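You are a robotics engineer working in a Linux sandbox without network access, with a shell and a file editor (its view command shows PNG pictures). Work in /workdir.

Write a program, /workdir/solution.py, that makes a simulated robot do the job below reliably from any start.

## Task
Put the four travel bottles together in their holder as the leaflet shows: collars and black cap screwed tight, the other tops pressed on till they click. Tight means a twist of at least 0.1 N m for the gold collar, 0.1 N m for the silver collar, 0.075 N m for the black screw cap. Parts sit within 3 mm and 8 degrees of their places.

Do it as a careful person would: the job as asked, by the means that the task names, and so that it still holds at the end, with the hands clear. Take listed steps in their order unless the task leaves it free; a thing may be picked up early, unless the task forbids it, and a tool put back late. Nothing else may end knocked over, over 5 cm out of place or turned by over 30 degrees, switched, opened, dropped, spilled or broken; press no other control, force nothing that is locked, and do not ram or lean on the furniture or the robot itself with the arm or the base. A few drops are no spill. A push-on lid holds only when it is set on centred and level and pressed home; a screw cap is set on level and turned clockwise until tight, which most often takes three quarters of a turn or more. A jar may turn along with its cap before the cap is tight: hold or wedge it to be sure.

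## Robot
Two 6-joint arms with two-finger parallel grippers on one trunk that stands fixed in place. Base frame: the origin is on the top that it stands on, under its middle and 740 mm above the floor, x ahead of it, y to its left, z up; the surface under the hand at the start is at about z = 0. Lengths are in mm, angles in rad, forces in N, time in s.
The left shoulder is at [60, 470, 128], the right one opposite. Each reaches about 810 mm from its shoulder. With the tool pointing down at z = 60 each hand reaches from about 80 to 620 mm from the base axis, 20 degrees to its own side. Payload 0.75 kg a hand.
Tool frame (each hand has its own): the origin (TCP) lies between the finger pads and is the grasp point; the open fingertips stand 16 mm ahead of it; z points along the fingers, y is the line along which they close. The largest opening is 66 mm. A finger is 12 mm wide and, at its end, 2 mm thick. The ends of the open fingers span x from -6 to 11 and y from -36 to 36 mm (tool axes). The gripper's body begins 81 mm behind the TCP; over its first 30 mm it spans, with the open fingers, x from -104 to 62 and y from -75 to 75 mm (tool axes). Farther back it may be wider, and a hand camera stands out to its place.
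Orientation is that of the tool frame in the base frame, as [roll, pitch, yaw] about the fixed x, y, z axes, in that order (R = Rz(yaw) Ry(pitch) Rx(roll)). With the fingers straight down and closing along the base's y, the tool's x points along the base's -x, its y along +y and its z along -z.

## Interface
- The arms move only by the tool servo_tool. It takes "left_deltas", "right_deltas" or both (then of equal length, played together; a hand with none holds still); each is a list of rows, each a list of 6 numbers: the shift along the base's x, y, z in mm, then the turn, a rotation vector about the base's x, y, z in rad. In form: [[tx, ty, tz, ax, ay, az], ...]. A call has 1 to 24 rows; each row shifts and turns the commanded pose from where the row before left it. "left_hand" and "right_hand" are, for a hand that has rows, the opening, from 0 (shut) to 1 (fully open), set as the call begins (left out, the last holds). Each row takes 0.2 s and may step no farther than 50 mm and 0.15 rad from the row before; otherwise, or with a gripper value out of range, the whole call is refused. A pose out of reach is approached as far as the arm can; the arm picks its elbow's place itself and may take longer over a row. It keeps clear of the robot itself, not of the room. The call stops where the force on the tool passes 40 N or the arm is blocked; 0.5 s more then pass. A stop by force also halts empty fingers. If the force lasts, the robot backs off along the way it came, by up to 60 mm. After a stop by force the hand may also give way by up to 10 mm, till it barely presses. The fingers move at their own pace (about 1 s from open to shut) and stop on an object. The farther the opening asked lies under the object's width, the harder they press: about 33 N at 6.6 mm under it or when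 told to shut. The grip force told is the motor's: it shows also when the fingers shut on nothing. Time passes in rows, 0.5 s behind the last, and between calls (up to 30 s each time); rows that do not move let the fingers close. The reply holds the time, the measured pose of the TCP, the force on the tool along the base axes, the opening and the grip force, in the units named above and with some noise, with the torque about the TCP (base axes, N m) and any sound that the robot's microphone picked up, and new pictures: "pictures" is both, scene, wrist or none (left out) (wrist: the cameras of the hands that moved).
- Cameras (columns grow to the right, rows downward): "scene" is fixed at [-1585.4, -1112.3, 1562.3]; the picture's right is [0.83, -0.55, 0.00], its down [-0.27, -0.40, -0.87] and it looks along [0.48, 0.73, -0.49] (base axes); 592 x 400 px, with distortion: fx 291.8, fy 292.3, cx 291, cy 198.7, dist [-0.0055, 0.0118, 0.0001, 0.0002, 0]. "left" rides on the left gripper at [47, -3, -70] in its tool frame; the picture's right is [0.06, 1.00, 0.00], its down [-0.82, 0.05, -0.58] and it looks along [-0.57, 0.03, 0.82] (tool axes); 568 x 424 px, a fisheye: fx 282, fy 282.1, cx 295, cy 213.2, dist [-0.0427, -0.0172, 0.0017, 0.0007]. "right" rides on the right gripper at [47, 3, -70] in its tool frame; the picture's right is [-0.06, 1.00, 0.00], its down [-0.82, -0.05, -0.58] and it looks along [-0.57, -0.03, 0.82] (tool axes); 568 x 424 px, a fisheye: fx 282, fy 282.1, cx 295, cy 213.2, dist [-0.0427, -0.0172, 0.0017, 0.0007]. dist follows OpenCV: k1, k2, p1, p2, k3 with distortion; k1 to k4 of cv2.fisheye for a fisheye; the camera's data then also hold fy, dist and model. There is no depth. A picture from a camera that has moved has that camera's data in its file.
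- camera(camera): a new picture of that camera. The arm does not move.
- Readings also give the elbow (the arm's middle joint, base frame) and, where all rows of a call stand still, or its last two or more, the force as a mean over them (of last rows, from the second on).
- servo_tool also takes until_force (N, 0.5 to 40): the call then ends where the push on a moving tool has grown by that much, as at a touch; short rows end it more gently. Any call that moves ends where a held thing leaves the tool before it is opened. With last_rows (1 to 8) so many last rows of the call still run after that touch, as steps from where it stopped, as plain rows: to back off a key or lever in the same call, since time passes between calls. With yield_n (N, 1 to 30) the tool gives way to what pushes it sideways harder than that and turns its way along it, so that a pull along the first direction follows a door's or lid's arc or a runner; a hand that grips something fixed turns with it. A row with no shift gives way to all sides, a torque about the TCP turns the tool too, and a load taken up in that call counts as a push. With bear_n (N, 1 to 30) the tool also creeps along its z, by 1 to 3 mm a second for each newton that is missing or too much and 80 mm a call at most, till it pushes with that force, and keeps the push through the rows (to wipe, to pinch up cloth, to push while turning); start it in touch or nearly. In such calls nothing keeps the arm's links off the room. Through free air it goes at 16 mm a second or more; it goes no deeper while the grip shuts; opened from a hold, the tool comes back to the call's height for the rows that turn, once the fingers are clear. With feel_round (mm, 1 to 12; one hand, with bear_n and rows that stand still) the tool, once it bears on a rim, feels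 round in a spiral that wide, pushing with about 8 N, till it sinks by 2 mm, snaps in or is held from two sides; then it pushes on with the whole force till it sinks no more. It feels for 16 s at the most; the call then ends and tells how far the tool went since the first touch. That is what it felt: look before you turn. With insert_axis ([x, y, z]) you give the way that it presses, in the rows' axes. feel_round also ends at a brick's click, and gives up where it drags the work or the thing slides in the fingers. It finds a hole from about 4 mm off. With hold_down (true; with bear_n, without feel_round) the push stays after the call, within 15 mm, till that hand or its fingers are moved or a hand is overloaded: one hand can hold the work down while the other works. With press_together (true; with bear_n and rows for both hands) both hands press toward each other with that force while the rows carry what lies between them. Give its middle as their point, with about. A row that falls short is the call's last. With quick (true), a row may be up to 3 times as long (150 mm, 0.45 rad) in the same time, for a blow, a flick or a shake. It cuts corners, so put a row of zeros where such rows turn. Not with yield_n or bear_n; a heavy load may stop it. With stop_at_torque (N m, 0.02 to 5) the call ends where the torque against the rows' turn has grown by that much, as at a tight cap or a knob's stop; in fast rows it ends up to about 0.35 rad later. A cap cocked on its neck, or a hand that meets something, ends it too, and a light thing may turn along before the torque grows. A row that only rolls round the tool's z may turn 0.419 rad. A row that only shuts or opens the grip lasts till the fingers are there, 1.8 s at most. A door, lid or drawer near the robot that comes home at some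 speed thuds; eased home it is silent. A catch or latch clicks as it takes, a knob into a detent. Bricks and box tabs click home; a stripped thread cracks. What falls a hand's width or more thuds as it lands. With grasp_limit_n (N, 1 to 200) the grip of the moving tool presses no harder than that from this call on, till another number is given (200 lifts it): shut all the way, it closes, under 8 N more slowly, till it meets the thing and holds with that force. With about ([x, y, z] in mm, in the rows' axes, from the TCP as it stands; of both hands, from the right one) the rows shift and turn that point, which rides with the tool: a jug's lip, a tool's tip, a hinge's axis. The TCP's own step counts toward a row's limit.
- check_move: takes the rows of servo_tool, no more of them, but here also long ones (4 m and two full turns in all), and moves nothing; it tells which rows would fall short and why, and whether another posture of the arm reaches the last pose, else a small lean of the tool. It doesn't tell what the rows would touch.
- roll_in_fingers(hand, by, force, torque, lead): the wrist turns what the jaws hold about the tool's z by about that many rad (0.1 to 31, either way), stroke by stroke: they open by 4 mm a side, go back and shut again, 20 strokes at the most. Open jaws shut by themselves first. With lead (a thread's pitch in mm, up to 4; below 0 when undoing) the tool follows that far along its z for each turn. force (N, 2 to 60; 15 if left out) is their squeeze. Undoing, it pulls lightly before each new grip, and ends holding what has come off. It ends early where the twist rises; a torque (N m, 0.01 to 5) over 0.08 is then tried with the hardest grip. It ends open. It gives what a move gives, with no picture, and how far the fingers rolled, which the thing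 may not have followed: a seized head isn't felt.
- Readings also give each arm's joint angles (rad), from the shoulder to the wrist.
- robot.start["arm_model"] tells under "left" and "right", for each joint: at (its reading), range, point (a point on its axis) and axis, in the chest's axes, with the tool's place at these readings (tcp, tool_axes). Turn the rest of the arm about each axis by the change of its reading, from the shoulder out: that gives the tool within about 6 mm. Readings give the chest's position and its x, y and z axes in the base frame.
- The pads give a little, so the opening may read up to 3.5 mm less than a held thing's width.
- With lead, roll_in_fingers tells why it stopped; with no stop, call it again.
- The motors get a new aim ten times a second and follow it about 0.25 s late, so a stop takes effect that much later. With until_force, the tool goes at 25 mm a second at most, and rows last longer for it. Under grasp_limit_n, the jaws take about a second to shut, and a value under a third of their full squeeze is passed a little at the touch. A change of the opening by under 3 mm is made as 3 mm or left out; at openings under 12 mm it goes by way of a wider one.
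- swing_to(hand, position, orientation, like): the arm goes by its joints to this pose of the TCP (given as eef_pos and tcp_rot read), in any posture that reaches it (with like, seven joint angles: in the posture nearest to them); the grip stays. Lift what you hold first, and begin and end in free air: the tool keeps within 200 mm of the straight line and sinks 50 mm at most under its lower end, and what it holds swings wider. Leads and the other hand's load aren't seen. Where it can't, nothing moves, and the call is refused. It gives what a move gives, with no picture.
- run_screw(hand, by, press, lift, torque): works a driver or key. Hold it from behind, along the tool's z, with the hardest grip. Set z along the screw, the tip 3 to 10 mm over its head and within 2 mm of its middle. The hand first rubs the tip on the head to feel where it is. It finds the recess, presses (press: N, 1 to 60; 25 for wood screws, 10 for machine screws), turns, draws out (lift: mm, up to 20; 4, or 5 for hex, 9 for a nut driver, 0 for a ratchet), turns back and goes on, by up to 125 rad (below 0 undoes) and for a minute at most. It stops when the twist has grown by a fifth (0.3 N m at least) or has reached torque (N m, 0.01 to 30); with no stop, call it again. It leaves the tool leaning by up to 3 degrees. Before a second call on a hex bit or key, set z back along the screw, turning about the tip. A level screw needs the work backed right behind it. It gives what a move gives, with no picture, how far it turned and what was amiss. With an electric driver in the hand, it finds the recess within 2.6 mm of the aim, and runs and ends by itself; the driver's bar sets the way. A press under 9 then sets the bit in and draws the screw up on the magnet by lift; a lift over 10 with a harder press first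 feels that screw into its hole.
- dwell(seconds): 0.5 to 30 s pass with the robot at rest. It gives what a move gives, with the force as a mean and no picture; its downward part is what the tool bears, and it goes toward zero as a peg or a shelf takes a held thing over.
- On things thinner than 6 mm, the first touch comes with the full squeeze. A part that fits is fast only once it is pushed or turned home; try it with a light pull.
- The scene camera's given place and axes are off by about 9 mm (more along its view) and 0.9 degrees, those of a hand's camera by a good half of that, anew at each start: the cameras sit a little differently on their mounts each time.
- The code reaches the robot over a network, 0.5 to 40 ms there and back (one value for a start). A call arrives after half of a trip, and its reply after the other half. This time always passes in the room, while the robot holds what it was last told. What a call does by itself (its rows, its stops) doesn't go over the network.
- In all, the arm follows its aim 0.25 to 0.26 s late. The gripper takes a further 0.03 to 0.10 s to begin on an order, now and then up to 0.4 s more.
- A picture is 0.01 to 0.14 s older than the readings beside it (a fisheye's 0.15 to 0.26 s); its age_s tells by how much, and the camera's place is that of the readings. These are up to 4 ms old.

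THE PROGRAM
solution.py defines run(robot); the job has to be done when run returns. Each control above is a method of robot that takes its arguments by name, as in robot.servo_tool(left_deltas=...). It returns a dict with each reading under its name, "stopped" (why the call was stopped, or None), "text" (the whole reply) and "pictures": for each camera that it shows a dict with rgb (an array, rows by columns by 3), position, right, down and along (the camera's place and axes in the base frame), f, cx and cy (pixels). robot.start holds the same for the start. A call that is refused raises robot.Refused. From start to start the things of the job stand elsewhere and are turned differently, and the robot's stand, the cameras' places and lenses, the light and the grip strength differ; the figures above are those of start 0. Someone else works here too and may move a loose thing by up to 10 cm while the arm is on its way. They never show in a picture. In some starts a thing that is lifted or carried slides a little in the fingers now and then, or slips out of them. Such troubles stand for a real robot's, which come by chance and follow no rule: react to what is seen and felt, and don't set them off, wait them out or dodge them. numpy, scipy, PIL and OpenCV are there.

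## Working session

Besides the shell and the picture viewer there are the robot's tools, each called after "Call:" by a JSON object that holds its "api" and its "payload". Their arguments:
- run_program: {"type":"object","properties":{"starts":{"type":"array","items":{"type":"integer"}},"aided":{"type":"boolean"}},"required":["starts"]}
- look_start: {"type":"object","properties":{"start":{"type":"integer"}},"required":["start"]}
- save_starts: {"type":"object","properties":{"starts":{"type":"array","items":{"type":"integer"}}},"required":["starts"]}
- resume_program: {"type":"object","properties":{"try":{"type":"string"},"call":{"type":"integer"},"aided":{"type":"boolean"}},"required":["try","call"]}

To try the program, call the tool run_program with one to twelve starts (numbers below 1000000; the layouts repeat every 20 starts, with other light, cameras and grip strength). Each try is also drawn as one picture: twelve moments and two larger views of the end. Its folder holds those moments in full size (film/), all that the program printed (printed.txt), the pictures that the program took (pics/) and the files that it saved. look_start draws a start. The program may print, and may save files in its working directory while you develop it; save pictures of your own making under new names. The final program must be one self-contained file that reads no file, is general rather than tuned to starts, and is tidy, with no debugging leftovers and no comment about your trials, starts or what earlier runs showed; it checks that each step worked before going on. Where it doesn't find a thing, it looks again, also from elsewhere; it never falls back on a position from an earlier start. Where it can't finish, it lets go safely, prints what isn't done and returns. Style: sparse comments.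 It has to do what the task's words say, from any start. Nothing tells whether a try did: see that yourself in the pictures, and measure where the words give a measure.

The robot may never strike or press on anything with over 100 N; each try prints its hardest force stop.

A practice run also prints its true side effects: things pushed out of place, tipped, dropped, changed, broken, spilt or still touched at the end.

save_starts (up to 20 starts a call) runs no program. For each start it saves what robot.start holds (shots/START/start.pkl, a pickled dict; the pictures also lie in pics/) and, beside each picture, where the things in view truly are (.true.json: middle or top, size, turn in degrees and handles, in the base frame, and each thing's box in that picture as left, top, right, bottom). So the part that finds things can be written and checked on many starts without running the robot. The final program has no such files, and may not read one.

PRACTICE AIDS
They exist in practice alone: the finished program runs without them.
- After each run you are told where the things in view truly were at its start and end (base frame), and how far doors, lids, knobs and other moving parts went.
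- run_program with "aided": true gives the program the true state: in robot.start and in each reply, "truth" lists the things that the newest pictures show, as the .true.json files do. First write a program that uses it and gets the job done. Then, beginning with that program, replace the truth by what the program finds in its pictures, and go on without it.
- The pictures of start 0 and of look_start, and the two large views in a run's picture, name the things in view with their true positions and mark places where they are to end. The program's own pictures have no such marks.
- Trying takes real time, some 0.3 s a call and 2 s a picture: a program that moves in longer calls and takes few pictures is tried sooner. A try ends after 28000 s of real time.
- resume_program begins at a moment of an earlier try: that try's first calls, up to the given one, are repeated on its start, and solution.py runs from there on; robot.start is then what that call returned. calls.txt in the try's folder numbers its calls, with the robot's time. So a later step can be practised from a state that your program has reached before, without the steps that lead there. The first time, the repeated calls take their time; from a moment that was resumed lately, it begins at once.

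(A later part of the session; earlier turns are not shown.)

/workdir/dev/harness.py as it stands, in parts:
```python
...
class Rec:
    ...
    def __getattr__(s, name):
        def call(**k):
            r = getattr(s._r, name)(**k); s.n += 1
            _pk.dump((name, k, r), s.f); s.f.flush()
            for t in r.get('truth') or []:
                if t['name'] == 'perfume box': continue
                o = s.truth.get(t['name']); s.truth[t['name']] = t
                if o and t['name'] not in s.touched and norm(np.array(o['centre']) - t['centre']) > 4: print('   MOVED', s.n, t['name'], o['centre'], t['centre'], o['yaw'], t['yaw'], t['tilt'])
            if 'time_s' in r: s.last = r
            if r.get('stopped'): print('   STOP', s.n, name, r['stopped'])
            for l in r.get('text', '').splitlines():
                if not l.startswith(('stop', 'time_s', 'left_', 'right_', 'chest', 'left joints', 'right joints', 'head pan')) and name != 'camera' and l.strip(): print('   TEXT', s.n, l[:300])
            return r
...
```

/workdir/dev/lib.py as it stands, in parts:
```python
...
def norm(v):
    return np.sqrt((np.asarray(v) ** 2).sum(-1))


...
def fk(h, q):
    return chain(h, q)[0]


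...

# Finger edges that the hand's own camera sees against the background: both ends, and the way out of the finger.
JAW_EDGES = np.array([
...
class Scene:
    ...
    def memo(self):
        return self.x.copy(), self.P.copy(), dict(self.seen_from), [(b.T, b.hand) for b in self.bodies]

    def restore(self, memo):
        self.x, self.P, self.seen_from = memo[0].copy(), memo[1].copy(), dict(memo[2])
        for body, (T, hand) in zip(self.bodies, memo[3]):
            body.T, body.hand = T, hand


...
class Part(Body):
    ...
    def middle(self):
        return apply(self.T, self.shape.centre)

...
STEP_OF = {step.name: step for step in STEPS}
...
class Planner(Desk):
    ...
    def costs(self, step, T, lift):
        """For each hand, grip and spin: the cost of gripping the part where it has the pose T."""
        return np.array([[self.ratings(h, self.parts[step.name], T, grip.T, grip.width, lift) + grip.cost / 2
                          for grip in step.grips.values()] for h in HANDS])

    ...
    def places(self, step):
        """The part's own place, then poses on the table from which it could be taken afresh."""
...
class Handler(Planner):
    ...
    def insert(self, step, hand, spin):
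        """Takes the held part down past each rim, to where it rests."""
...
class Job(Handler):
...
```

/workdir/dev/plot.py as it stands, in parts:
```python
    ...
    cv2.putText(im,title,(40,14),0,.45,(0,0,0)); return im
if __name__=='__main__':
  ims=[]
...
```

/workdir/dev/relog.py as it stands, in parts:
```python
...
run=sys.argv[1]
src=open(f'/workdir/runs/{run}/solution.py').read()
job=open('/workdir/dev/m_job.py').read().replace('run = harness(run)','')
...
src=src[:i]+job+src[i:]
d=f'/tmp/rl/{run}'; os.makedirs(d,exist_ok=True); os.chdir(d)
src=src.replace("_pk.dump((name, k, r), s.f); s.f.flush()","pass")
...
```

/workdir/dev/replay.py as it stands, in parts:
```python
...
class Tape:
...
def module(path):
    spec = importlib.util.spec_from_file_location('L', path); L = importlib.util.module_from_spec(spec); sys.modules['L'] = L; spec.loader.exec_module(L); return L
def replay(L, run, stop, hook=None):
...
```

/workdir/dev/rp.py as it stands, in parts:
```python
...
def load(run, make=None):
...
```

View /tmp/o.png

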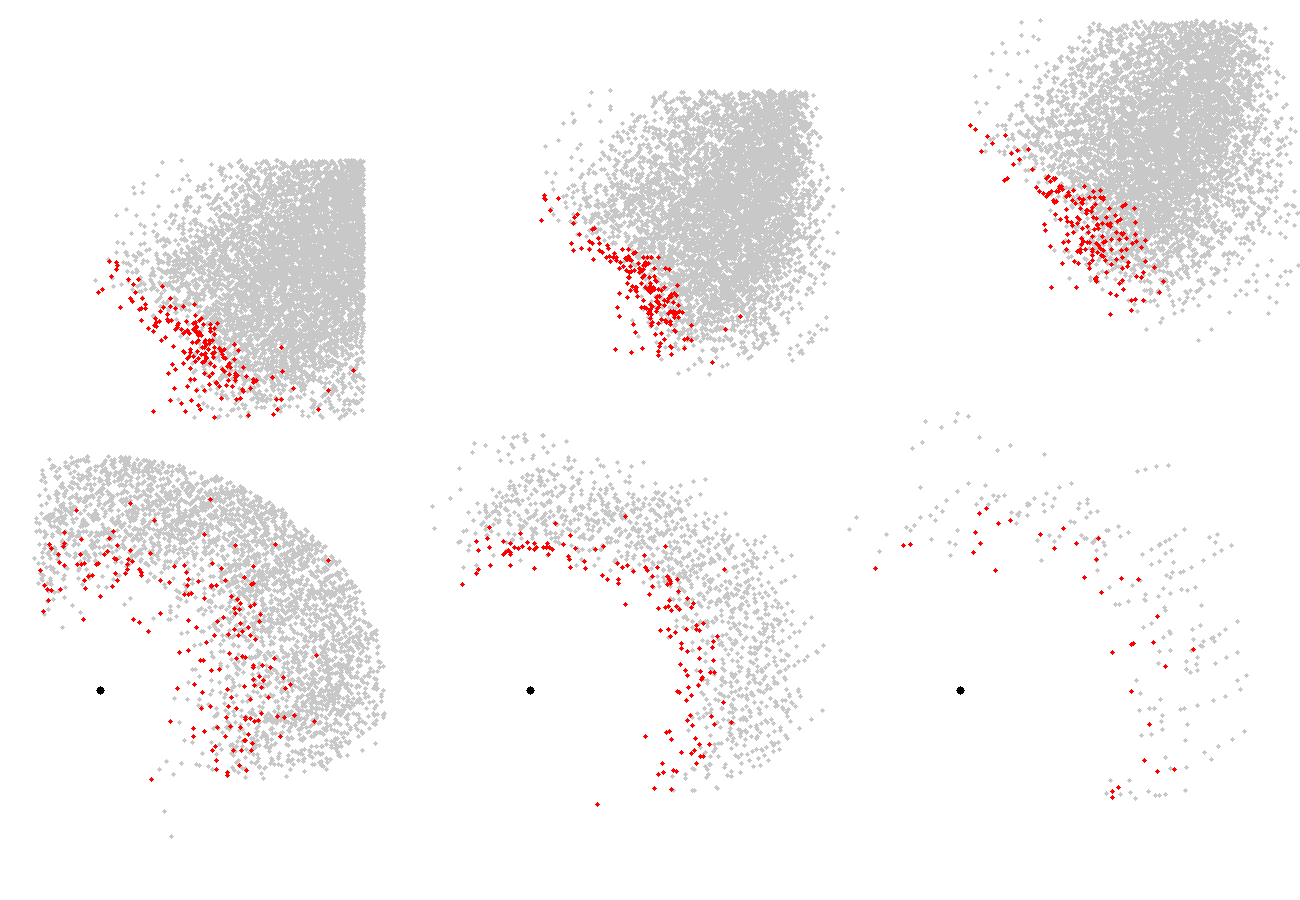

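```bash
cd /workdir && cat > /tmp/p4.py <<'EOF'
import sys,pickle,re; sys.path.insert(0,'/workdir/dev')
from lib import *
from scipy.optimize import minimize
np.set_printoptions(precision=1,suppress=True,linewidth=200)
S=pickle.load(open('/tmp/S.pkl','rb')); h='right'
T=np.array([fk(h,q) for q,b in S]); y=np.array([b for q,b in S])
keep=np.hypot(T[:,0,3],T[:,1,3])>150; keep&=np.hypot(T[:,0,3]-60,T[:,1,3]+470)<260; keep&=T[:,2,3]<200
T,y=T[keep],y[keep]
def gap(x):
    sp=x[3:].reshape(-1,3)
    P=T[:,None,:3,3]+T[:,None,:3,0]*sp[None,:,0,None]+T[:,None,:3,2]*sp[None,:,1,None]-[60,-470,0]
    return (norm(np.maximum(abs(P)-x[:3],0))-sp[:,2]).min(1)
def loss(x,s): return np.logaddexp(0,np.where(y,1,-1)*gap(x)/s).sum()
for x in ([80,80,60,0,-50,80],[80,80,60,0,-60,80,0,0,40],[80,80,60,0,-60,80,0,0,40,-80,-100,30],[80,80,60,0,-60,80,0,0,40,-80,-100,30,50,-80,30,0,-110,80]):
    x=np.array(x,float)
    for s in (8,4,2): x=minimize(loss,x,args=(s,),method='BFGS').x
    g=gap(x); print(x,'errors',((g<0)!=y).sum(),'worst bad',np.sort(g[y])[-8:],'lost ok at that margin',((g<np.sort(g[y])[-3])&~y).sum())
EOF
python /tmp/p4.py
```

```text
[ 19.7  21.   19.1  -3.4 -54.5 165.1] errors 124 worst bad [12.4 12.7 12.9 16.  16.2 20.5 24.5 35.9] lost ok at that margin 481
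[ 19.7  21.   19.1  -3.4 -54.5 165.1 -11.1 -16.4 104.5] errors 124 worst bad [12.4 12.7 12.9 16.  16.2 20.5 24.5 35.9] lost ok at that margin 481
[  18.6   20.    17.4   -2.6  -51.9  165.2  -15.1   -2.5  109.8 -110.5 -124.   104.8] errors 122 worst bad [12.3 12.3 12.3 12.4 12.7 15.6 15.9 19.9] lost ok at that margin 339
[  18.6   20.1   17.5   -2.5  -51.9  165.1  -11.8   -4.4  106.2 -110.4 -120.7  103.3   48.7  -79.7   28.5   -3.7 -107.2   91.5] errors 122 worst bad [12.3 12.3 12.3 12.4 12.7 15.6 15.9 19.9] lost ok at that margin 339
```

```bash
cd /workdir && cat > dev/state.py <<'EOF'
"""state.py run call: replays a fault run to that call and pickles the scene state"""
import sys, os, pickle
sys.path.insert(0,'/workdir/dev')
from replay import *
def state(run, stop):
    src=open(f'/workdir/runs/{run}/solution.py').read()
    d=f'/tmp/rl/{run}'; os.makedirs(d,exist_ok=True); os.chdir(d)
    src=src.replace("_pk.dump((name, k, r), s.f); s.f.flush()","pass"); open('m2.py','w').write(src)
    L=module(d+'/m2.py'); out=sys.stdout
    job=replay(L,run,stop); sys.stdout=out
    st=dict(memo=job.scene.memo(),reply=job.link.reply,active=job.active,on={n:p.on and p.on.name for n,p in job.parts.items()},background=job.room.background[0][1])
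    pickle.dump(st,open(f'/tmp/st_{run}_{stop}.pkl','wb'))
def load(L, run, stop):
    st=pickle.load(open(f'/tmp/st_{run}_{stop}.pkl','rb')); job=L.Job(Tape(run,0))
    job.scene.restore(st['memo']); job.link.reply=st['reply']; job.active=st['active']; B={b.name:b for b in job.scene.bodies}
    for n,o in st['on'].items(): job.parts[n].on=o and B[o]
    job.room.background=[(L.BACKGROUND,st['background'])]
    return job
if __name__=='__main__': state(sys.argv[1],int(sys.argv[2]))
EOF
export OMP_NUM_THREADS=1; (for a in "67 110" "63 78" "66 62" "66 125" "60 197"; do set -- $a; python dev/state.py 021_start$1 $2; done & for a in "65 143" "61 428" "62 29"; do set -- $a; python dev/state.py 021_start$1 $2; done; wait); ls /tmp/st_*
cat > /tmp/q.py <<'EOF'
import sys; sys.path.insert(0,'/workdir/dev')
from state import *
import time
L=module('/workdir/dev/lib.py')
for run,n,name in (('67',110,'pipette'),('63',78,'dabber bottle'),('66',62,'roller bottle'),('66',125,'glass stopper'),('65',143,'spray pump'),('60',197,'gold collar')):
    job=load(L,'021_start'+run,n); st=L.STEP_OF[name]; p=job.parts[name]
    print(name,p.middle.round(),p.T[:3,2].round(2))
    c=job.costs(st,p.T,33); print('  start',{k:round(v,1) for k,v in zip(st.grips,c.min((0,2)).tolist()) if v<99})
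    t=time.time()
    for i,pl in enumerate(job.places(st)):
        if i<3: print('  place',round(pl.onward,1),pl.costs is not None and {k:round(v,1) for k,v in zip(st.grips,pl.costs.min((0,2)).tolist()) if v<99})
    print('  ',i,round(time.time()-t,1))
EOF
python /tmp/q.py
```

```text
/tmp/st_021_start60_197.pkl
/tmp/st_021_start61_428.pkl
/tmp/st_021_start62_29.pkl
/tmp/st_021_start63_78.pkl
/tmp/st_021_start65_143.pkl
/tmp/st_021_start66_125.pkl
/tmp/st_021_start66_62.pkl
/tmp/st_021_start67_110.pkl
pipette [ 248. -231.    7.] [ 0.99 -0.1   0.  ]
  start {}
  place 0.0 {-60: 2.1, -52: 1.9, -45: 1.7, -30: 1.2, -15: 0.9, 0: 0.5, 15: 0.3}
  place 32.5 {-75: 0.6}
  place 9.7 {-75: 0.6, -60: 5.1}
   32 0.7
dabber bottle [228. -62.  16.] [ 0.78 -0.62 -0.  ]
  start {('body', -125): 3.1, ('body', -110): 5.6, -75: 1.3, ('body', 90): 4.4, ('body', 110): 2.3, ('body', 125): 1.8, ('body', 140): 2.4}
  place 0.0 {-60: 1.5, -52: 1.1, -45: 0.9, -30: 0.5, -15: 0.2, 0: 0.0, 15: 0.2, 30: 0.5}
  place 2.5 {-60: 6.3, -52: 1.4, -45: 0.9, ('body', -45): 4.4, -30: 0.5, -15: 0.2, 0: 0.0, 15: 0.2, 30: 0.6, ('body', 45): 4.5}
  place 2.5 {-60: 5.9, -52: 1.1, -45: 0.9, ('body', -45): 1.4, -30: 0.4, -15: 0.2, 0: 0.0, 15: 0.2, 30: 0.6, ('body', 45): 1.7, ('body', 52): 2.0}
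   4 1.4
roller bottle [326. -75.  12.] [-0.53 -0.85  0.  ]
  start {}
  place 0.0 {-60: 1.4, -52: 1.1, ('body', -52): 1.6, -45: 0.8, ('body', -45): 1.4, -30: 0.4, -15: 0.2, 0: 0.0, 15: 0.2, 30: 0.4, ('body', 45): 1.7, ('body', 52): 1.9, ('body', 60): 2.2}
  place 2.7 {-60: 1.4, -52: 1.1, ('body', -52): 6.8, -45: 0.9, ('body', -45): 1.4, -30: 0.4, -15: 0.2, 0: 0.0, 15: 0.2, 30: 0.5, ('body', 45): 2.6}
  place 2.8 {-60: 1.4, -52: 1.1, ('body', -52): 2.9, -45: 0.8, ('body', -45): 1.6, -30: 0.4, -15: 0.2, 0: 0.0, 15: 0.2, 30: 0.4, ('body', 45): 1.6, ('body', 52): 1.8, ('body', 60): 2.4}
   4 1.6
glass stopper [ 262. -234.    9.] [ 0.72  0.69 -0.  ]
  start {}
  place 0.0 {-60: 1.4, -52: 1.1, -45: 0.9, -30: 0.5, -15: 0.2, 0: 0.0, 15: 0.2, 30: 0.6, 45: 1.4, 52: 1.7, 60: 2.0}
  place 5.3 {-125: 6.3, -110: 0.4, -90: 0.1, -75: 0.6, -60: 9.0, -52: 11.6, -45: 13.2, 52: 3.4, 60: 0.7, 75: 0.3, 90: 0.1, 110: 4.0}
  place 5.3 {-90: 0.1, -75: 0.5, -60: 1.6, -52: 2.3, -45: 2.8, 52: 1.1, 60: 0.8, 75: 0.4, 90: 0.2, 110: 3.7}
   32 1.8
spray pump [ 400. -168.    9.] [-0.98 -0.2   0.01]
  start {}
  place 0.0 {-60: 2.1, -52: 1.9, -45: 1.7, -30: 1.1, -15: 0.9, 0: 0.5, 15: 0.3}
  place 32.5 {-75: 0.4}
  place 5.6 {-75: 0.3, -60: 1.1, -52: 1.7, -45: 2.2}
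   32 0.6
gold collar [ 441. -215.    7.] [-0. -0. -1.]
  start {}
  place 0.0 {-60: 1.4, -52: 1.1, -45: 0.9, -30: 0.5, -15: 0.2, 0: 0.0, 15: 0.2}
  place 2.5 {-30: 0.5, -15: 0.2, 0: 0.0, 15: 0.2}
  place 2.6 {-30: 0.6, -15: 0.3, 0: 0.1, 15: 0.2}
   4 0.8
```

```bash
cd /workdir; wc -l src/*.py; cat src/e_arm.py src/f_room.py src/g_hand.py
```

```text
  155 src/a_geo.py
  105 src/b_shapes.py
   62 src/b_things.py
  201 src/c_view.py
  197 src/d_scene.py
   86 src/d_search.py
  201 src/d_sight.py
  154 src/e_arm.py
   58 src/f_room.py
  130 src/g_hand.py
   68 src/h_desk.py
  175 src/i_plan.py
  219 src/j_handle.py
  217 src/k_job.py
 2028 total
# ---------------------------------------------------------------- driving soft joints with friction

STIFFNESS = np.array([43., 265., 227., 10.4, 37., 10.4])
JITTER = np.array([2, 3, 4, 2.5, 3.5, 3.5]) / 1000
TICK = .00153


class Trouble(Exception):
    pass


class Blocked(Trouble):
    pass


class Lost(Trouble):
    def __init__(self, part):
        super().__init__('not where it was')
        self.part = part


class Link:
    """The robot and its latest readings."""

    def __init__(self, robot):
        self.robot, self.reply, self.heard = robot, robot.start, ''

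    def call(self, control, **arguments):
        try:
            self.reply = getattr(self.robot, control)(**arguments)
        except self.robot.Refused as refusal:
            raise Blocked(str(refusal))
        self.heard += ' '.join(line for line in self.reply['text'].splitlines() if line.startswith('heard'))
        return self.reply

    def joints(self, h):
        return np.delete(np.array(self.reply[h + '_joint angles'], float), 2)

    def opening(self, h):
        return self.reply[h + '_opening']


def paced(length, top):
    """Shares of the way after each row: a brisk start and a gentle arrival, so that no joint overshoots."""
    start, end = (.3, .6), (.04, .12, .25, .45, .7)
    for n in range(1, 999):
        steps = np.full(n, top)
        steps[:2] = np.minimum(steps[:2], start[:n])
        steps[::-1][:5] = np.minimum(steps[::-1][:5], end[:n])
        if steps.sum() >= length:
            break
    return np.cumsum(steps) / steps.sum()


def in_rows(twist):
    return np.maximum(norm(twist[..., :3]) / 48, norm(twist[..., 3:]) / .145)


class Arm:
    """Joint-space control. The aim leads each joint by its sag and by its frictional play, both learnt on the way."""
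    COMMAND, PLAY, SAG, REST = slice(0, 6), slice(6, 12), slice(12, 18), slice(18, 24)

    def __init__(self, link, h):
        self.link, self.h = link, h
        self.x = np.r_[np.zeros(6), 4.5, 11, 8.5, 2.5, 2.5, 4.5, 0, 3, 2.2, 20, 15, 0, np.zeros(6)] / 1000
        self.P = np.diag(np.r_[np.zeros(6), 1.5, 3, 3, 1.5, 1.5, 1.5, 0, .7, 1, 10, 12, 0, np.full(6, 2)] ** 2) / 1e6
        self.forget_aim()

    @property
    def q(self):
        return self.link.joints(self.h)

    @property
    def play(self):
        return np.maximum(self.x[self.PLAY], .001)

    @property
    def bearing(self):
        return self.link.reply[self.h + '_ft_force'][2] > 11.5

    def sag(self, q):
        return self.x[self.SAG] * gravity_load(self.h, q) + self.x[self.REST]

    @property
    def lead(self):
        return self.aim - self.q + self.sag(self.q)

    def forget_aim(self):
        self.aim = self.q - self.sag(self.q)
        self.P[:6], self.P[:, :6] = 0, 0
        self.P[:6, :6] = spread(5, 1)

    def send(self, aims, still=1, opening=None, pictures='none', **options):
        """Plays the aims as rows; false if the robot broke off."""
        rows, last = [], fk(self.h, self.aim)
        for aim in aims:
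            T = fk(self.h, aim)
            step = twist_to(last, T)
            n = int(in_rows(step) / 1.02) + 1
            rows += [(step / n).tolist()] * n
            last, self.aim = T, aim
        rows += [[0.] * 6] * still
        if opening is not None:
            options[self.h + '_hand'] = min(1., opening / STROKE)
        for k in range(0, len(rows), 24):
            reply = self.link.call('servo_tool', **{self.h + '_deltas': rows[k:k + 24]}, **options,
                                   pictures=pictures if k + 24 >= len(rows) else 'none')
            if reply['stopped'] or 'as far as the arm can' in reply['text']:
                self.forget_aim()
                return False
        return True

    def follow(self, path, free=True, **options):
        """Takes the joints through `path`; `free` tells that nothing is touched on the way."""
        start, play = self.q, self.play
        lead, turned, aims = np.zeros(6), start, []
        for q in path:
            going = abs(q - turned) > .6 * TICK
            lead = np.where(going, np.sign(q - turned) * play, lead)
            turned = np.where(going, q, turned)
            aims.append(q - self.sag(q) + lead)
        if not self.send(aims, **options):
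            return False
        if free and not self.bearing:
            self.learn(self.q - start, lead)
        return True

    def learn(self, moved, lead):
        kept = math.exp(-norm(moved) / .5 - .03)
        self.x[self.REST] *= kept
        self.P[self.REST] *= kept
        self.P[:, self.REST] *= kept
        self.P[self.REST, self.REST] += np.eye(6) * (1 - kept ** 2) * .002 ** 2
        slid = (abs(moved) > 1.5 * TICK) & (moved * lead > 0)
        side = np.sign(np.where(slid, lead, self.lead))
        mixed = np.eye(6)
        mixed[3:, 3:] = fk(self.h, self.aim)[:3, :3]
        rates = np.linalg.solve(jacobian(self.h, self.aim), mixed)
        H = np.c_[rates, -np.diag(side), np.diag(gravity_load(self.h, self.q)), np.eye(6)]
        sigma = np.hypot(JITTER, .3 * self.play * ramp(norm(moved), .03, .3))
        sigma[~slid & (abs(self.lead) < self.play + JITTER)] = 1
        gain = self.P @ H.T @ np.linalg.inv(H @ self.P @ H.T + np.diag(sigma ** 2))
        step = gain @ (side * self.play - self.lead)
        self.P -= gain @ H @ self.P
        self.x[6:] += step[6:]
        self.aim = self.aim + rates @ step[:6]

    def run(self, postures, speed=1., **options):
        """Follows the line through the postures at `speed` times the longest row."""
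        postures = np.array([self.q, *postures])
        poses = [fk(self.h, q) for q in postures]
        way = np.cumsum([0] + [in_rows(twist_to(a, b)) + 1e-6 for a, b in zip(poses, poses[1:])])
        at = paced(way[-1], speed) * way[-1]
        return self.follow(np.array([np.interp(at, way, column) for column in postures.T]).T, **options)
# ---------------------------------------------------------------- keeping clear

def finger_points():
    depth, points = (-16, 36, 52, 80), []
    for z in (16, 12, 8, 3, -3, -10, -18, -27, -36, -46, -56, -68):
        x0, x1, y0, y1 = (np.interp(-z, depth, v) for v in
                          ((-6, -22, -26, -24), (10, 21, 26, 24), (0, 5, 7, 7), (2.5, 24, 27, 27)))
        points += [(x, y, z) for x in np.linspace(x0, x1, 3 if z > -15 else 4) for y in (y0, y1)]
    return np.array(points)


def skin(shape, spacing):
    points = []
    for solid in shape.solids:
        low, high = solid.corners.min(0), solid.corners.max(0)
        grid = np.stack(np.meshgrid(*[np.linspace(a, b, int((b - a) / spacing) + 2) for a, b in zip(low, high)]), -1)
        points.append(grid[((grid == low) | (grid == high)).any(-1)])
    return np.vstack(points)


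FINGER_POINTS, WRIST_POINTS = finger_points(), skin(WRIST_PARTS, 24)


def distance_to(points, shapes, limit):
    """Each point's distance to the nearest of the placed shapes, where that is under `limit`."""
    nearest, low, high = np.full(len(points), float(limit)), points.min(0) - limit, points.max(0) + limit
    for shape, T in shapes:
        centre, half = apply(T, shape.centre), abs(T[:3, :3]) @ (shape.high - shape.centre)
        if (centre + half > low).all() and (centre - half < high).all():
            near = np.nonzero((abs(points - centre) < half + limit).all(1))[0]
            if len(near):
                nearest[near] = np.minimum(nearest[near], shape.distance((points[near] - T[:3, 3]) @ T[:3, :3]))
    return nearest


class Room:
    """How far a hand keeps from everything else."""

    def __init__(self, scene):
        self.scene, self.background = scene, []

    def shapes(self, skip=()):
        return STANDING + self.background + [(b.shape, b.T) for b in self.scene.bodies
                                             if b.T is not None and not b.hand and b not in skip]

    def gap(self, tool, opening, skip=(), load=None, floor=0., limit=20.):
        """The least clearance of the hand, and of its load (a shape and its pose in the tool), in mm."""
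        fingers = FINGER_POINTS + [0, opening / 2, 0]
        near = np.vstack([fingers, fingers * [1, -1, 1]] + ([apply(load[1], load[0].corners[::2])] if load else []))
        near, far = apply(tool, near), apply(tool, WRIST_POINTS)
        points, room = np.vstack([near, far]), np.r_[np.zeros(len(near)), np.full(len(far), 6.)]
        return min((distance_to(points, self.shapes(skip), limit + 6) - room).min(), limit,
                   near[:, 2].min() + floor, far[:, 2].min() - 6)

    def arm_gap(self, h, q):
        _, joints, _ = chain(h, q)
        points = joints[2] + np.linspace(0, 1, 9)[:, None] * (joints[3] - joints[2])
        return min(distance_to(points, self.shapes()[len(STANDING):], 70).min(), points[:, 2].min()) - 45
# ---------------------------------------------------------------- one hand

PAD = np.array([0, 0, 10.])


def between(a, b, step=.04):
    n = int(abs(b - a).max() / step) + 1
    return [a + (b - a) * k / n for k in range(1, n + 1)]


class Hand:
    """Moves in the scene's true coordinates."""

    def __init__(self, link, h, sight, room):
        self.link, self.h, self.sight, self.scene, self.room = link, h, sight, sight.scene, room
        self.arm = Arm(link, h)

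    @property
    def tool(self):
        return self.scene.tool(self.h)[0]

    @property
    def opening(self):
        return self.link.opening(self.h)

    @property
    def held(self):
        return next((b for b in self.scene.bodies if b.hand == self.h and b.T is not None), None)

    def gap_at(self, q, opening):
        load = self.held and (self.held.shape, self.held.T)
        return min(self.room.gap(self.scene.tool(self.h, q)[0], opening, load=load), self.room.arm_gap(self.h, q))

    def raised(self, q, by):
        """The posture that much higher, drawn in toward the shoulder as far as need be."""
        T = fk(self.h, q)
        inward = unit((shoulder(self.h) - T[:3, 3]) * [1, 1, 0])
        for back in (0, 25, 50, 80, -40, 120) if by else ():
            higher = ik(self.h, shifted(T, by * UP + back * inward))
            if slack(higher) > 0:
                return higher
        return q

    def route(self, goal, opening):
        start, best = self.arm.q, (-np.inf, None)
        ends = [(fk(self.h, q)[:3, 3], .6 * self.gap_at(q, opening)) for q in (start, goal)]
        for detour, z in itertools.product(range(3), (0, 110, 160, 210, 270, 330)):
            a, b = (self.raised(q, max(0, z - p[2])) for q, (p, _) in zip((start, goal), ends))
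            middle = (a + b) / 2
            if detour:
                middle[:5] = (middle[0], min(a[0], b[0]) - .3)[detour - 1], -.3, 1.7, 0, 1.5
            corners = [start, a, middle, b, goal]
            path = [q for u, v in zip(corners, corners[1:]) for q in between(u, v)]
            spare = 1.
            for q in path:
                here = fk(self.h, q)[:3, 3]
                wanted = min([16] + [gap + .15 * norm(here - p) for p, gap in ends])
                spare = min(spare, self.gap_at(q, opening) - wanted)
                if spare < min(best[0], 0):
                    break
            if spare > best[0]:
                best = spare, path
            if spare >= 0:
                break
        if best[0] < -10:
            raise Trouble('no clear way')
        return best[1]

    def travel(self, goal, opening=None, look=False):
        """Takes the joints to `goal` through free air."""
        path = self.route(goal, max(self.opening, opening or 0))
        if not self.arm.run(path, .75 if self.held else .95, opening=opening, pictures='wrist' if look else 'none'):
            raise Blocked('stopped on the way')

    def line_to(self, goal):
        start = self.tool
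        twist = twist_to(start, goal)
        n = int(max(norm(twist[:3]) / 8, norm(twist[3:]) / .05)) + 1
        path = [self.scene.joints_for(self.h, nudged(start, twist * k / n)) for k in range(1, n + 1)]
        if any(q is None for q in path):
            raise Trouble('out of reach')
        return path

    def move(self, goal, speed=.35, look=False, **options):
        return self.arm.run(self.line_to(goal), speed, pictures='wrist' if look else 'none', **options)

    def rise(self, by, **options):
        while by > 10 and self.scene.joints_for(self.h, shifted(self.tool, by * UP)) is None:
            by -= 5
        return self.move(shifted(self.tool, by * UP), **options)

    def miss(self, goal, point):
        """The twist from the tool's pose to `goal`, about a point that rides with the tool."""
        return twist_to(self.tool @ pose(p=point), goal @ pose(p=point))

    def ease(self, goal, point=PAD, speed=.15, look=False, **options):
        """A short move. The waist follows small steps poorly, so it keeps still where the wrist can stand in."""
        path = self.line_to(goal)
        J = carry_over(goal[:3, :3] @ point) @ jacobian(self.h, path[-1])
        weights = np.array([1, 1, 1, 20, 20, 20])
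        step = np.r_[1, np.linalg.lstsq(J[:, 1:] * weights[:, None], -J[:, 0] * weights, rcond=None)[0]]
        if norm((J @ step)[3:]) * abs(path[-1][0] - self.arm.q[0]) < DEG:
            path = [q + step * (self.arm.q[0] - q[0]) for q in path]
        return self.arm.run(path, speed, pictures='wrist' if look else 'none', **options)

    def settle(self, goal, point=PAD, within=1., height=1.2, tries=6):
        for _ in range(tries):
            if self.arm.bearing:
                goal = shifted(goal, max(0, 1.5 - self.miss(goal, point)[2]) * UP)
            miss = self.miss(goal, point)
            if norm(miss[:2]) < within and abs(miss[2]) < height and norm(miss[3:]) < 1.6 * DEG:
                break
            self.ease(goal, point)

    def push(self, force, rows=4, roll=0., **options):
        """Leads the joints by as much as it takes to bear down with that force, rolling the tool meanwhile."""
        arm = self.arm
        q = arm.q + [0, 0, 0, 0, 0, SIDE[self.h] * roll]
        lead = jacobian(self.h, q)[2] * -force / 1000 / STIFFNESS
        aim = q - arm.sag(q) + lead + np.clip(2 * lead, -arm.play, arm.play)
        return arm.send([arm.aim + (aim - arm.aim) * k / rows for k in range(1, rows + 1)], **options)

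    def view(self):
        """The picture that came with the last move, or a new one."""
        pictures = self.link.reply.get('pictures', {})
        picture = pictures.pop(self.h, None) or self.link.robot.camera(camera=self.h)['pictures'][self.h]
        return self.scene.view(self.h, picture)

    def grip(self, opening, rows=3):
        self.arm.send([], rows, opening)
```

```bash
cd /workdir; cat src/h_desk.py src/i_plan.py
```

```text
# ---------------------------------------------------------------- looking round with both hands

# Tool stations for the right hand (mirrored for the left): x, y, z, heading, tilt.
NEAR = [(250, -110, 230, 25, 0), (300, -20, 210, 55, 15), (170, -60, 200, 0, 20), (140, -240, 220, 20, -12),
        (260, -380, 220, 0, -5)]
FAR = [(400, -430, 220, -15, 0), (470, -300, 220, 0, 10), (400, -130, 220, 10, 0)]
PARKED = (250, -480, 260, 0, 0)


def station(h, x, y, z, heading, tilt):
    return ik(h, pose(tool_axes(SIDE[h] * heading * DEG, tilt * DEG), [x, SIDE[h] * y, z]))


def strain(q):
    """How awkward a posture is."""
    return 3 * ramp(slack(q), .25, 0) ** 2 + .25 * q[3] ** 2 + .04 * q[5] ** 2 + ramp(q[4], .7, .15)


class Desk:
    """Both hands. Only one works at a time, while the other is parked."""

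    def __init__(self, robot):
        self.link = Link(robot)
        self.sight = Sight(self.link)
        self.scene, self.parts = self.sight.scene, self.sight.parts
        self.room = Room(self.scene)
        self.hands = {h: Hand(self.link, h, self.sight, self.room) for h in HANDS}
        self.active = 'left'

    def use(self, h):
        if h != self.active:
            self.hands[self.active].travel(station(self.active, *PARKED), STROKE)
            self.active = h
        return self.hands[h]

    def survey(self, stations, higher=0):
        """A picture from each station with each hand, drawn back where the station has no room."""
        views = []
        for h in (OTHER[self.active], self.active):
            hand = self.use(h)
            for x, y, z, heading, tilt in stations:
                postures = [station(h, x - back, y, z + higher, heading, tilt) for back in (0, 40, 80, 120)]
                q = next((q for q in postures if slack(q) > 0 and hand.gap_at(q, STROKE) > 5), None)
                if q is not None:
                    hand.travel(q, STROKE, look=True)
                    views.append(hand.view())
        return views

    def look_at(self, point, headings, distance=130., slopes=(35, 50, 20)):
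        """Takes a camera that far from the point, looking along one of the headings; None if neither can get there."""
        best = np.inf, None, None
        for h in HANDS:
            for heading in headings:
                for k, slope in enumerate(slopes):
                    for aside in (0, -20, 20):
                        sightline = tool_axes(heading, slope * DEG)[:, 2]
                        R = tool_axes(heading + aside * DEG, (slope - 25) * DEG)
                        tool = pose(R, point - distance * sightline - R @ self.scene.mount(h)[:3, 3])
                        q = ik(h, tool)
                        if slack(q) > .05:
                            cost = strain(q) + .4 * k + .3 * abs(aside) / 20 + .7 * (h != self.active)
                            q = self.scene.joints_for(h, tool) if cost < best[0] else None
                            if q is not None and self.hands[h].gap_at(q, STROKE) > 12:
                                best = cost, h, q
        if best[1]:
            hand = self.use(best[1])
            hand.travel(best[2], STROKE, look=True)
            return hand.view()
# ---------------------------------------------------------------- choosing grasps

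SPINS = np.arange(0, 360, 15) * DEG
LEANS = sorted({sign * lean for lean in (0, 15, 30, 45, 52, 60, 75, 90, 110, 125, 140) for sign in (1, -1)})
SKEW = np.where(np.arange(len(SPINS)) % 6, np.inf, 0)
STAGING_AREAS = (180, 0), (380, 0), (260, -270), (260, 270)


class Grip:
    """T is the part's pose in the tool; the fingers meet it that far up its axis, where it is that wide."""

    def __init__(self, R, at, depth, width, cost=0., aside=0.):
        self.T, self.at, self.width, self.cost = pose(R, [aside, 0, depth] - at * R[:, 2]), at, width, cost

    def clears(self, shape):
        """Whether the fingers keep off the wider pieces of the part."""
        wider = [solid for solid in shape.solids if solid.corners[:, 0].max() > self.width / 2 + .5]
        points = apply(inv(self.T), FINGER_POINTS + [0, self.width / 2, 0])
        return not wider or Shape(*wider).distance(points).min() > 2.5


class Step:
    """Where a part goes and how it is handled.

    seat: height of its lower end over the bottle's foot (a bottle's: over the table); rest: how far above that it
    comes to rest before it is fixed; gates: the heights above the seat at which it has to pass a rim;
    at, width, depth: where on the part, and how far along the tool's z, it is gripped;
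    onto: the part that it is centred on.
    """

    def __init__(self, name, bottle, seat, rest, gates, at, width, depth, onto=None, screwed=False):
        self.name, self.bottle, self.seat, self.rest, self.gates = name, bottle, seat, rest, gates
        self.onto, self.screwed = onto or bottle, screwed
        shape, self.grips = SHAPES[name], {}
        length = shape.high[2]
        for lean in LEANS:
            R = tool_axes(0, lean * DEG).T
            grips = [grip for grip in (Grip(R, at + up, depth, width) for up in range(4)) if grip.clears(shape)]
            if grips:
                self.grips[lean] = grips[0]
            if name in POCKETS and abs(lean) > 40:
                self.grips['body', lean] = Grip(R, .55 * length - 4, 8, 2 * shape.high[0], 1 + SKEW)
        for side in (1, -1) if name in ROLLING else ():
            self.grips['ends', side] = Grip(rot([side * math.pi / 2, 0, 0]), length / 2, depth, length, 2.)
        self.pushes = [Grip(tool_axes(0, lean * DEG).T, length, 16, 6, aside=2.5) for lean in (0, 10, -10)]


STEPS = [
    Step('spray bottle', None, 8, 0, [18], 69.5, 19.2, 11.5),
    Step('dropper bottle', None, 8, 0, [18], 63.5, 16.2, 11.5),
    Step('roller bottle', None, 8, 0, [18], 69.5, 14.2, 11.5),
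    Step('dabber bottle', None, 8, 0, [18], 49.5, 16.2, 11.5),
    Step('spray pump', 'spray bottle', 12.5, 0, [61.5, 7.5], 71, 12.1, 10),
    Step('pipette', 'dropper bottle', 10.5, 0, [57.5], 67, 8.2, 10),
    Step('roller ball', 'roller bottle', 66, 1, [8], 14, 14, 12.5),
    Step('glass stopper', 'dabber bottle', 12, 1, [42, 8], 54, 17.3, 9),
    Step('gold collar', 'spray bottle', 65, 5, [33, 11], 10, 27.2, 11.5, screwed=True),
    Step('silver collar', 'dropper bottle', 59, 4.5, [25, 12], 8.5, 24, 10.5, screwed=True),
    Step('black screw cap', 'roller bottle', 64, 4.5, [25, 10], 18, 22, 10, screwed=True),
    Step('spray head', 'spray bottle', 91, 6, [7], 8.5, 14, 10.5, 'spray pump'),
    Step('red bulb', 'dropper bottle', 73, 2, [11], 17, 17.8, 11.5, 'pipette'),
    Step('blue cap', 'spray bottle', 67, 2, [38, 12], 30, 33.7, 7)]
STEP_OF = {step.name: step for step in STEPS}


class Place:
    """A pose to put a part in, the cost of each grasp there, and the cost of the rest of the way."""

    def __init__(self, T, lift, costs, onward):
        self.T, self.lift, self.costs, self.onward = T, lift, costs, onward


class Planner(Desk):
    def base(self, step):
        return self.parts[step.bottle] if step.bottle else self.sight.holder

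    def target(self, step):
        if step.bottle:
            bottle, mate = self.base(step).T, self.parts[step.onto]
            aside = apply(inv(bottle) @ mate.T, [0, 0, mate.height])[:2] if mate.on else (0, 0)
            return bottle @ pose(p=(*aside, step.seat))
        return self.base(step).T @ pose(p=(0, POCKETS[step.name][0], step.seat))

    def lift(self, part):
        """How far the part has to rise to come free."""
        return max(30, part.on.T[2, 3] + part.on.shape.high[2] - part.T[2, 3] + 10 if part.on else 0)

    def rating(self, h, part, tool, width, lift):
        """The cost of working at this tool pose; infinite where it is out of reach or too tight."""
        if tool[2, 2] > -.4 or abs(tool[2, 1]) > .45 or slack(ik(h, tool)) < -.03:
            return np.inf
        gap = self.room.gap(tool, width + 8, [part], floor=6, limit=10)
        postures = [self.scene.joints_for(h, shifted(tool, z * UP)) for z in (0, lift)] if gap > -1 else [None]
        if min(map(slack, postures)) < .04 or self.room.arm_gap(h, postures[0]) < 10:
            return np.inf
        tilt = math.acos(min(1, -tool[2, 2]))
        tightness = 4 * ramp(gap, 7, 0) ** 2 + 8 * ramp(gap, 1, -1)
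        return max(map(strain, postures)) + tightness + 6 * tool[2, 1] ** 2 + .5 * tilt + .6 * tilt ** 2

    def ratings(self, h, part, T, hold, width, lift):
        tools = T @ np.array([pose(rz(spin)) for spin in SPINS]) @ inv(hold)
        return np.array([self.rating(h, part, tool, width, lift) for tool in tools])

    def costs(self, step, T, lift):
        """For each hand, grip and spin: the cost of gripping the part where it has the pose T."""
        return np.array([[self.ratings(h, self.parts[step.name], T, grip.T, grip.width, lift) + grip.cost / 2
                          for grip in step.grips.values()] for h in HANDS])

    def free_spots(self, part):
        grid = np.stack(np.meshgrid(np.arange(120, 480, 15), np.arange(-400, 401, 15), 15), -1).reshape(-1, 3)
        room = distance_to(grid, self.room.shapes([part]), 80)
        return [grid[np.argmin(norm(grid[:, :2] - area) + 12 * (80 - room)), :2] for area in STAGING_AREAS]

    def places(self, step):
        """The part's own place, then poses on the table from which it could be taken afresh."""
        part, target, lift = self.parts[step.name], self.target(step), step.gates[0] + 20
        own = Place(target, lift, self.costs(step, target, lift), 0.)
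        yield own
        stances = [(UPRIGHT, 0)] if part.height < 3.45 * part.foot else []
        if part.height > 1.2 * part.width and not part.square:
            stances += [(LYING, yaw * DEG) for yaw in range(0, 360, 45)]
        spots = self.free_spots(part)
        for spot in spots:
            for stance, yaw in stances:
                T = part.resting(stance, spot, yaw)
                costs = self.costs(step, T, 30)
                yield Place(T, 30, costs, 2.5 + min((costs.min(2) + own.costs.min(2)).min(), 30))
        for spot in spots if part.hand else ():
            yield Place(part.grounded(self.scene.placed(part)[0][:3, :3], spot), 30, None, 60.)

    def plan(self, step):
        """The hand, grip and spin to take the part with."""
        part, best = self.parts[step.name], (np.inf,)
        start = self.costs(step, part.T, self.lift(part) + 3)
        start[HANDS.index(OTHER[self.active])] += .3
        for place in self.places(step):
            total = start[..., None] + place.costs[..., None, :] + place.onward
            if part.square and not place.onward:
                total = total + [np.roll(SKEW, k) for k in range(len(SPINS))]
            best = min(best, (total.min(), *np.unravel_index(total.argmin(), total.shape)))
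            if best[0] < 5.5 or np.isinf(start.min()):
                break
        if np.isinf(best[0]):
            raise Trouble('no way to grip it')
        return HANDS[best[1]], list(step.grips.values())[best[2]], SPINS[best[3]]

    def destination(self, step, width, reluctance):
        """Where to put the held part, given how it lies in the fingers: the place and the spin about its axis."""
        part, best = self.parts[step.name], (np.inf, None, None)
        for place in self.places(step):
            total = self.ratings(part.hand, part, place.T, part.T, width, place.lift) + (place.onward or reluctance)
            if part.square and not place.onward:
                total += SKEW
            if total.min() < best[0]:
                best = total.min(), place, SPINS[total.argmin()]
            if best[0] < 5.5:
                break
        if np.isinf(best[0]):
            raise Trouble('nowhere to put it')
        return best[1:]

    def approach(self, step, grips, wound=False):
        """The hand, grip and spin for a part on its place, by the first grip that will do; if asked, wound back."""
        part = self.parts[step.name]
        for grip in grips:
            costs = np.array([self.ratings(h, part, part.T, grip.T, grip.width, 22) + .3 * (h != self.active)
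                              for h in HANDS])
            if np.isfinite(costs.min()):
                i, k = np.unravel_index(costs.argmin(), costs.shape)
                h = HANDS[i]
                if wound:
                    k = min(np.nonzero(np.isfinite(costs[i]))[0], key=lambda n: SIDE[h] * self.scene.joints_for(
                        h, part.T @ pose(rz(SPINS[n])) @ inv(grip.T))[5])
                return h, grip, SPINS[k]
        raise Trouble('no way to grip it')
```

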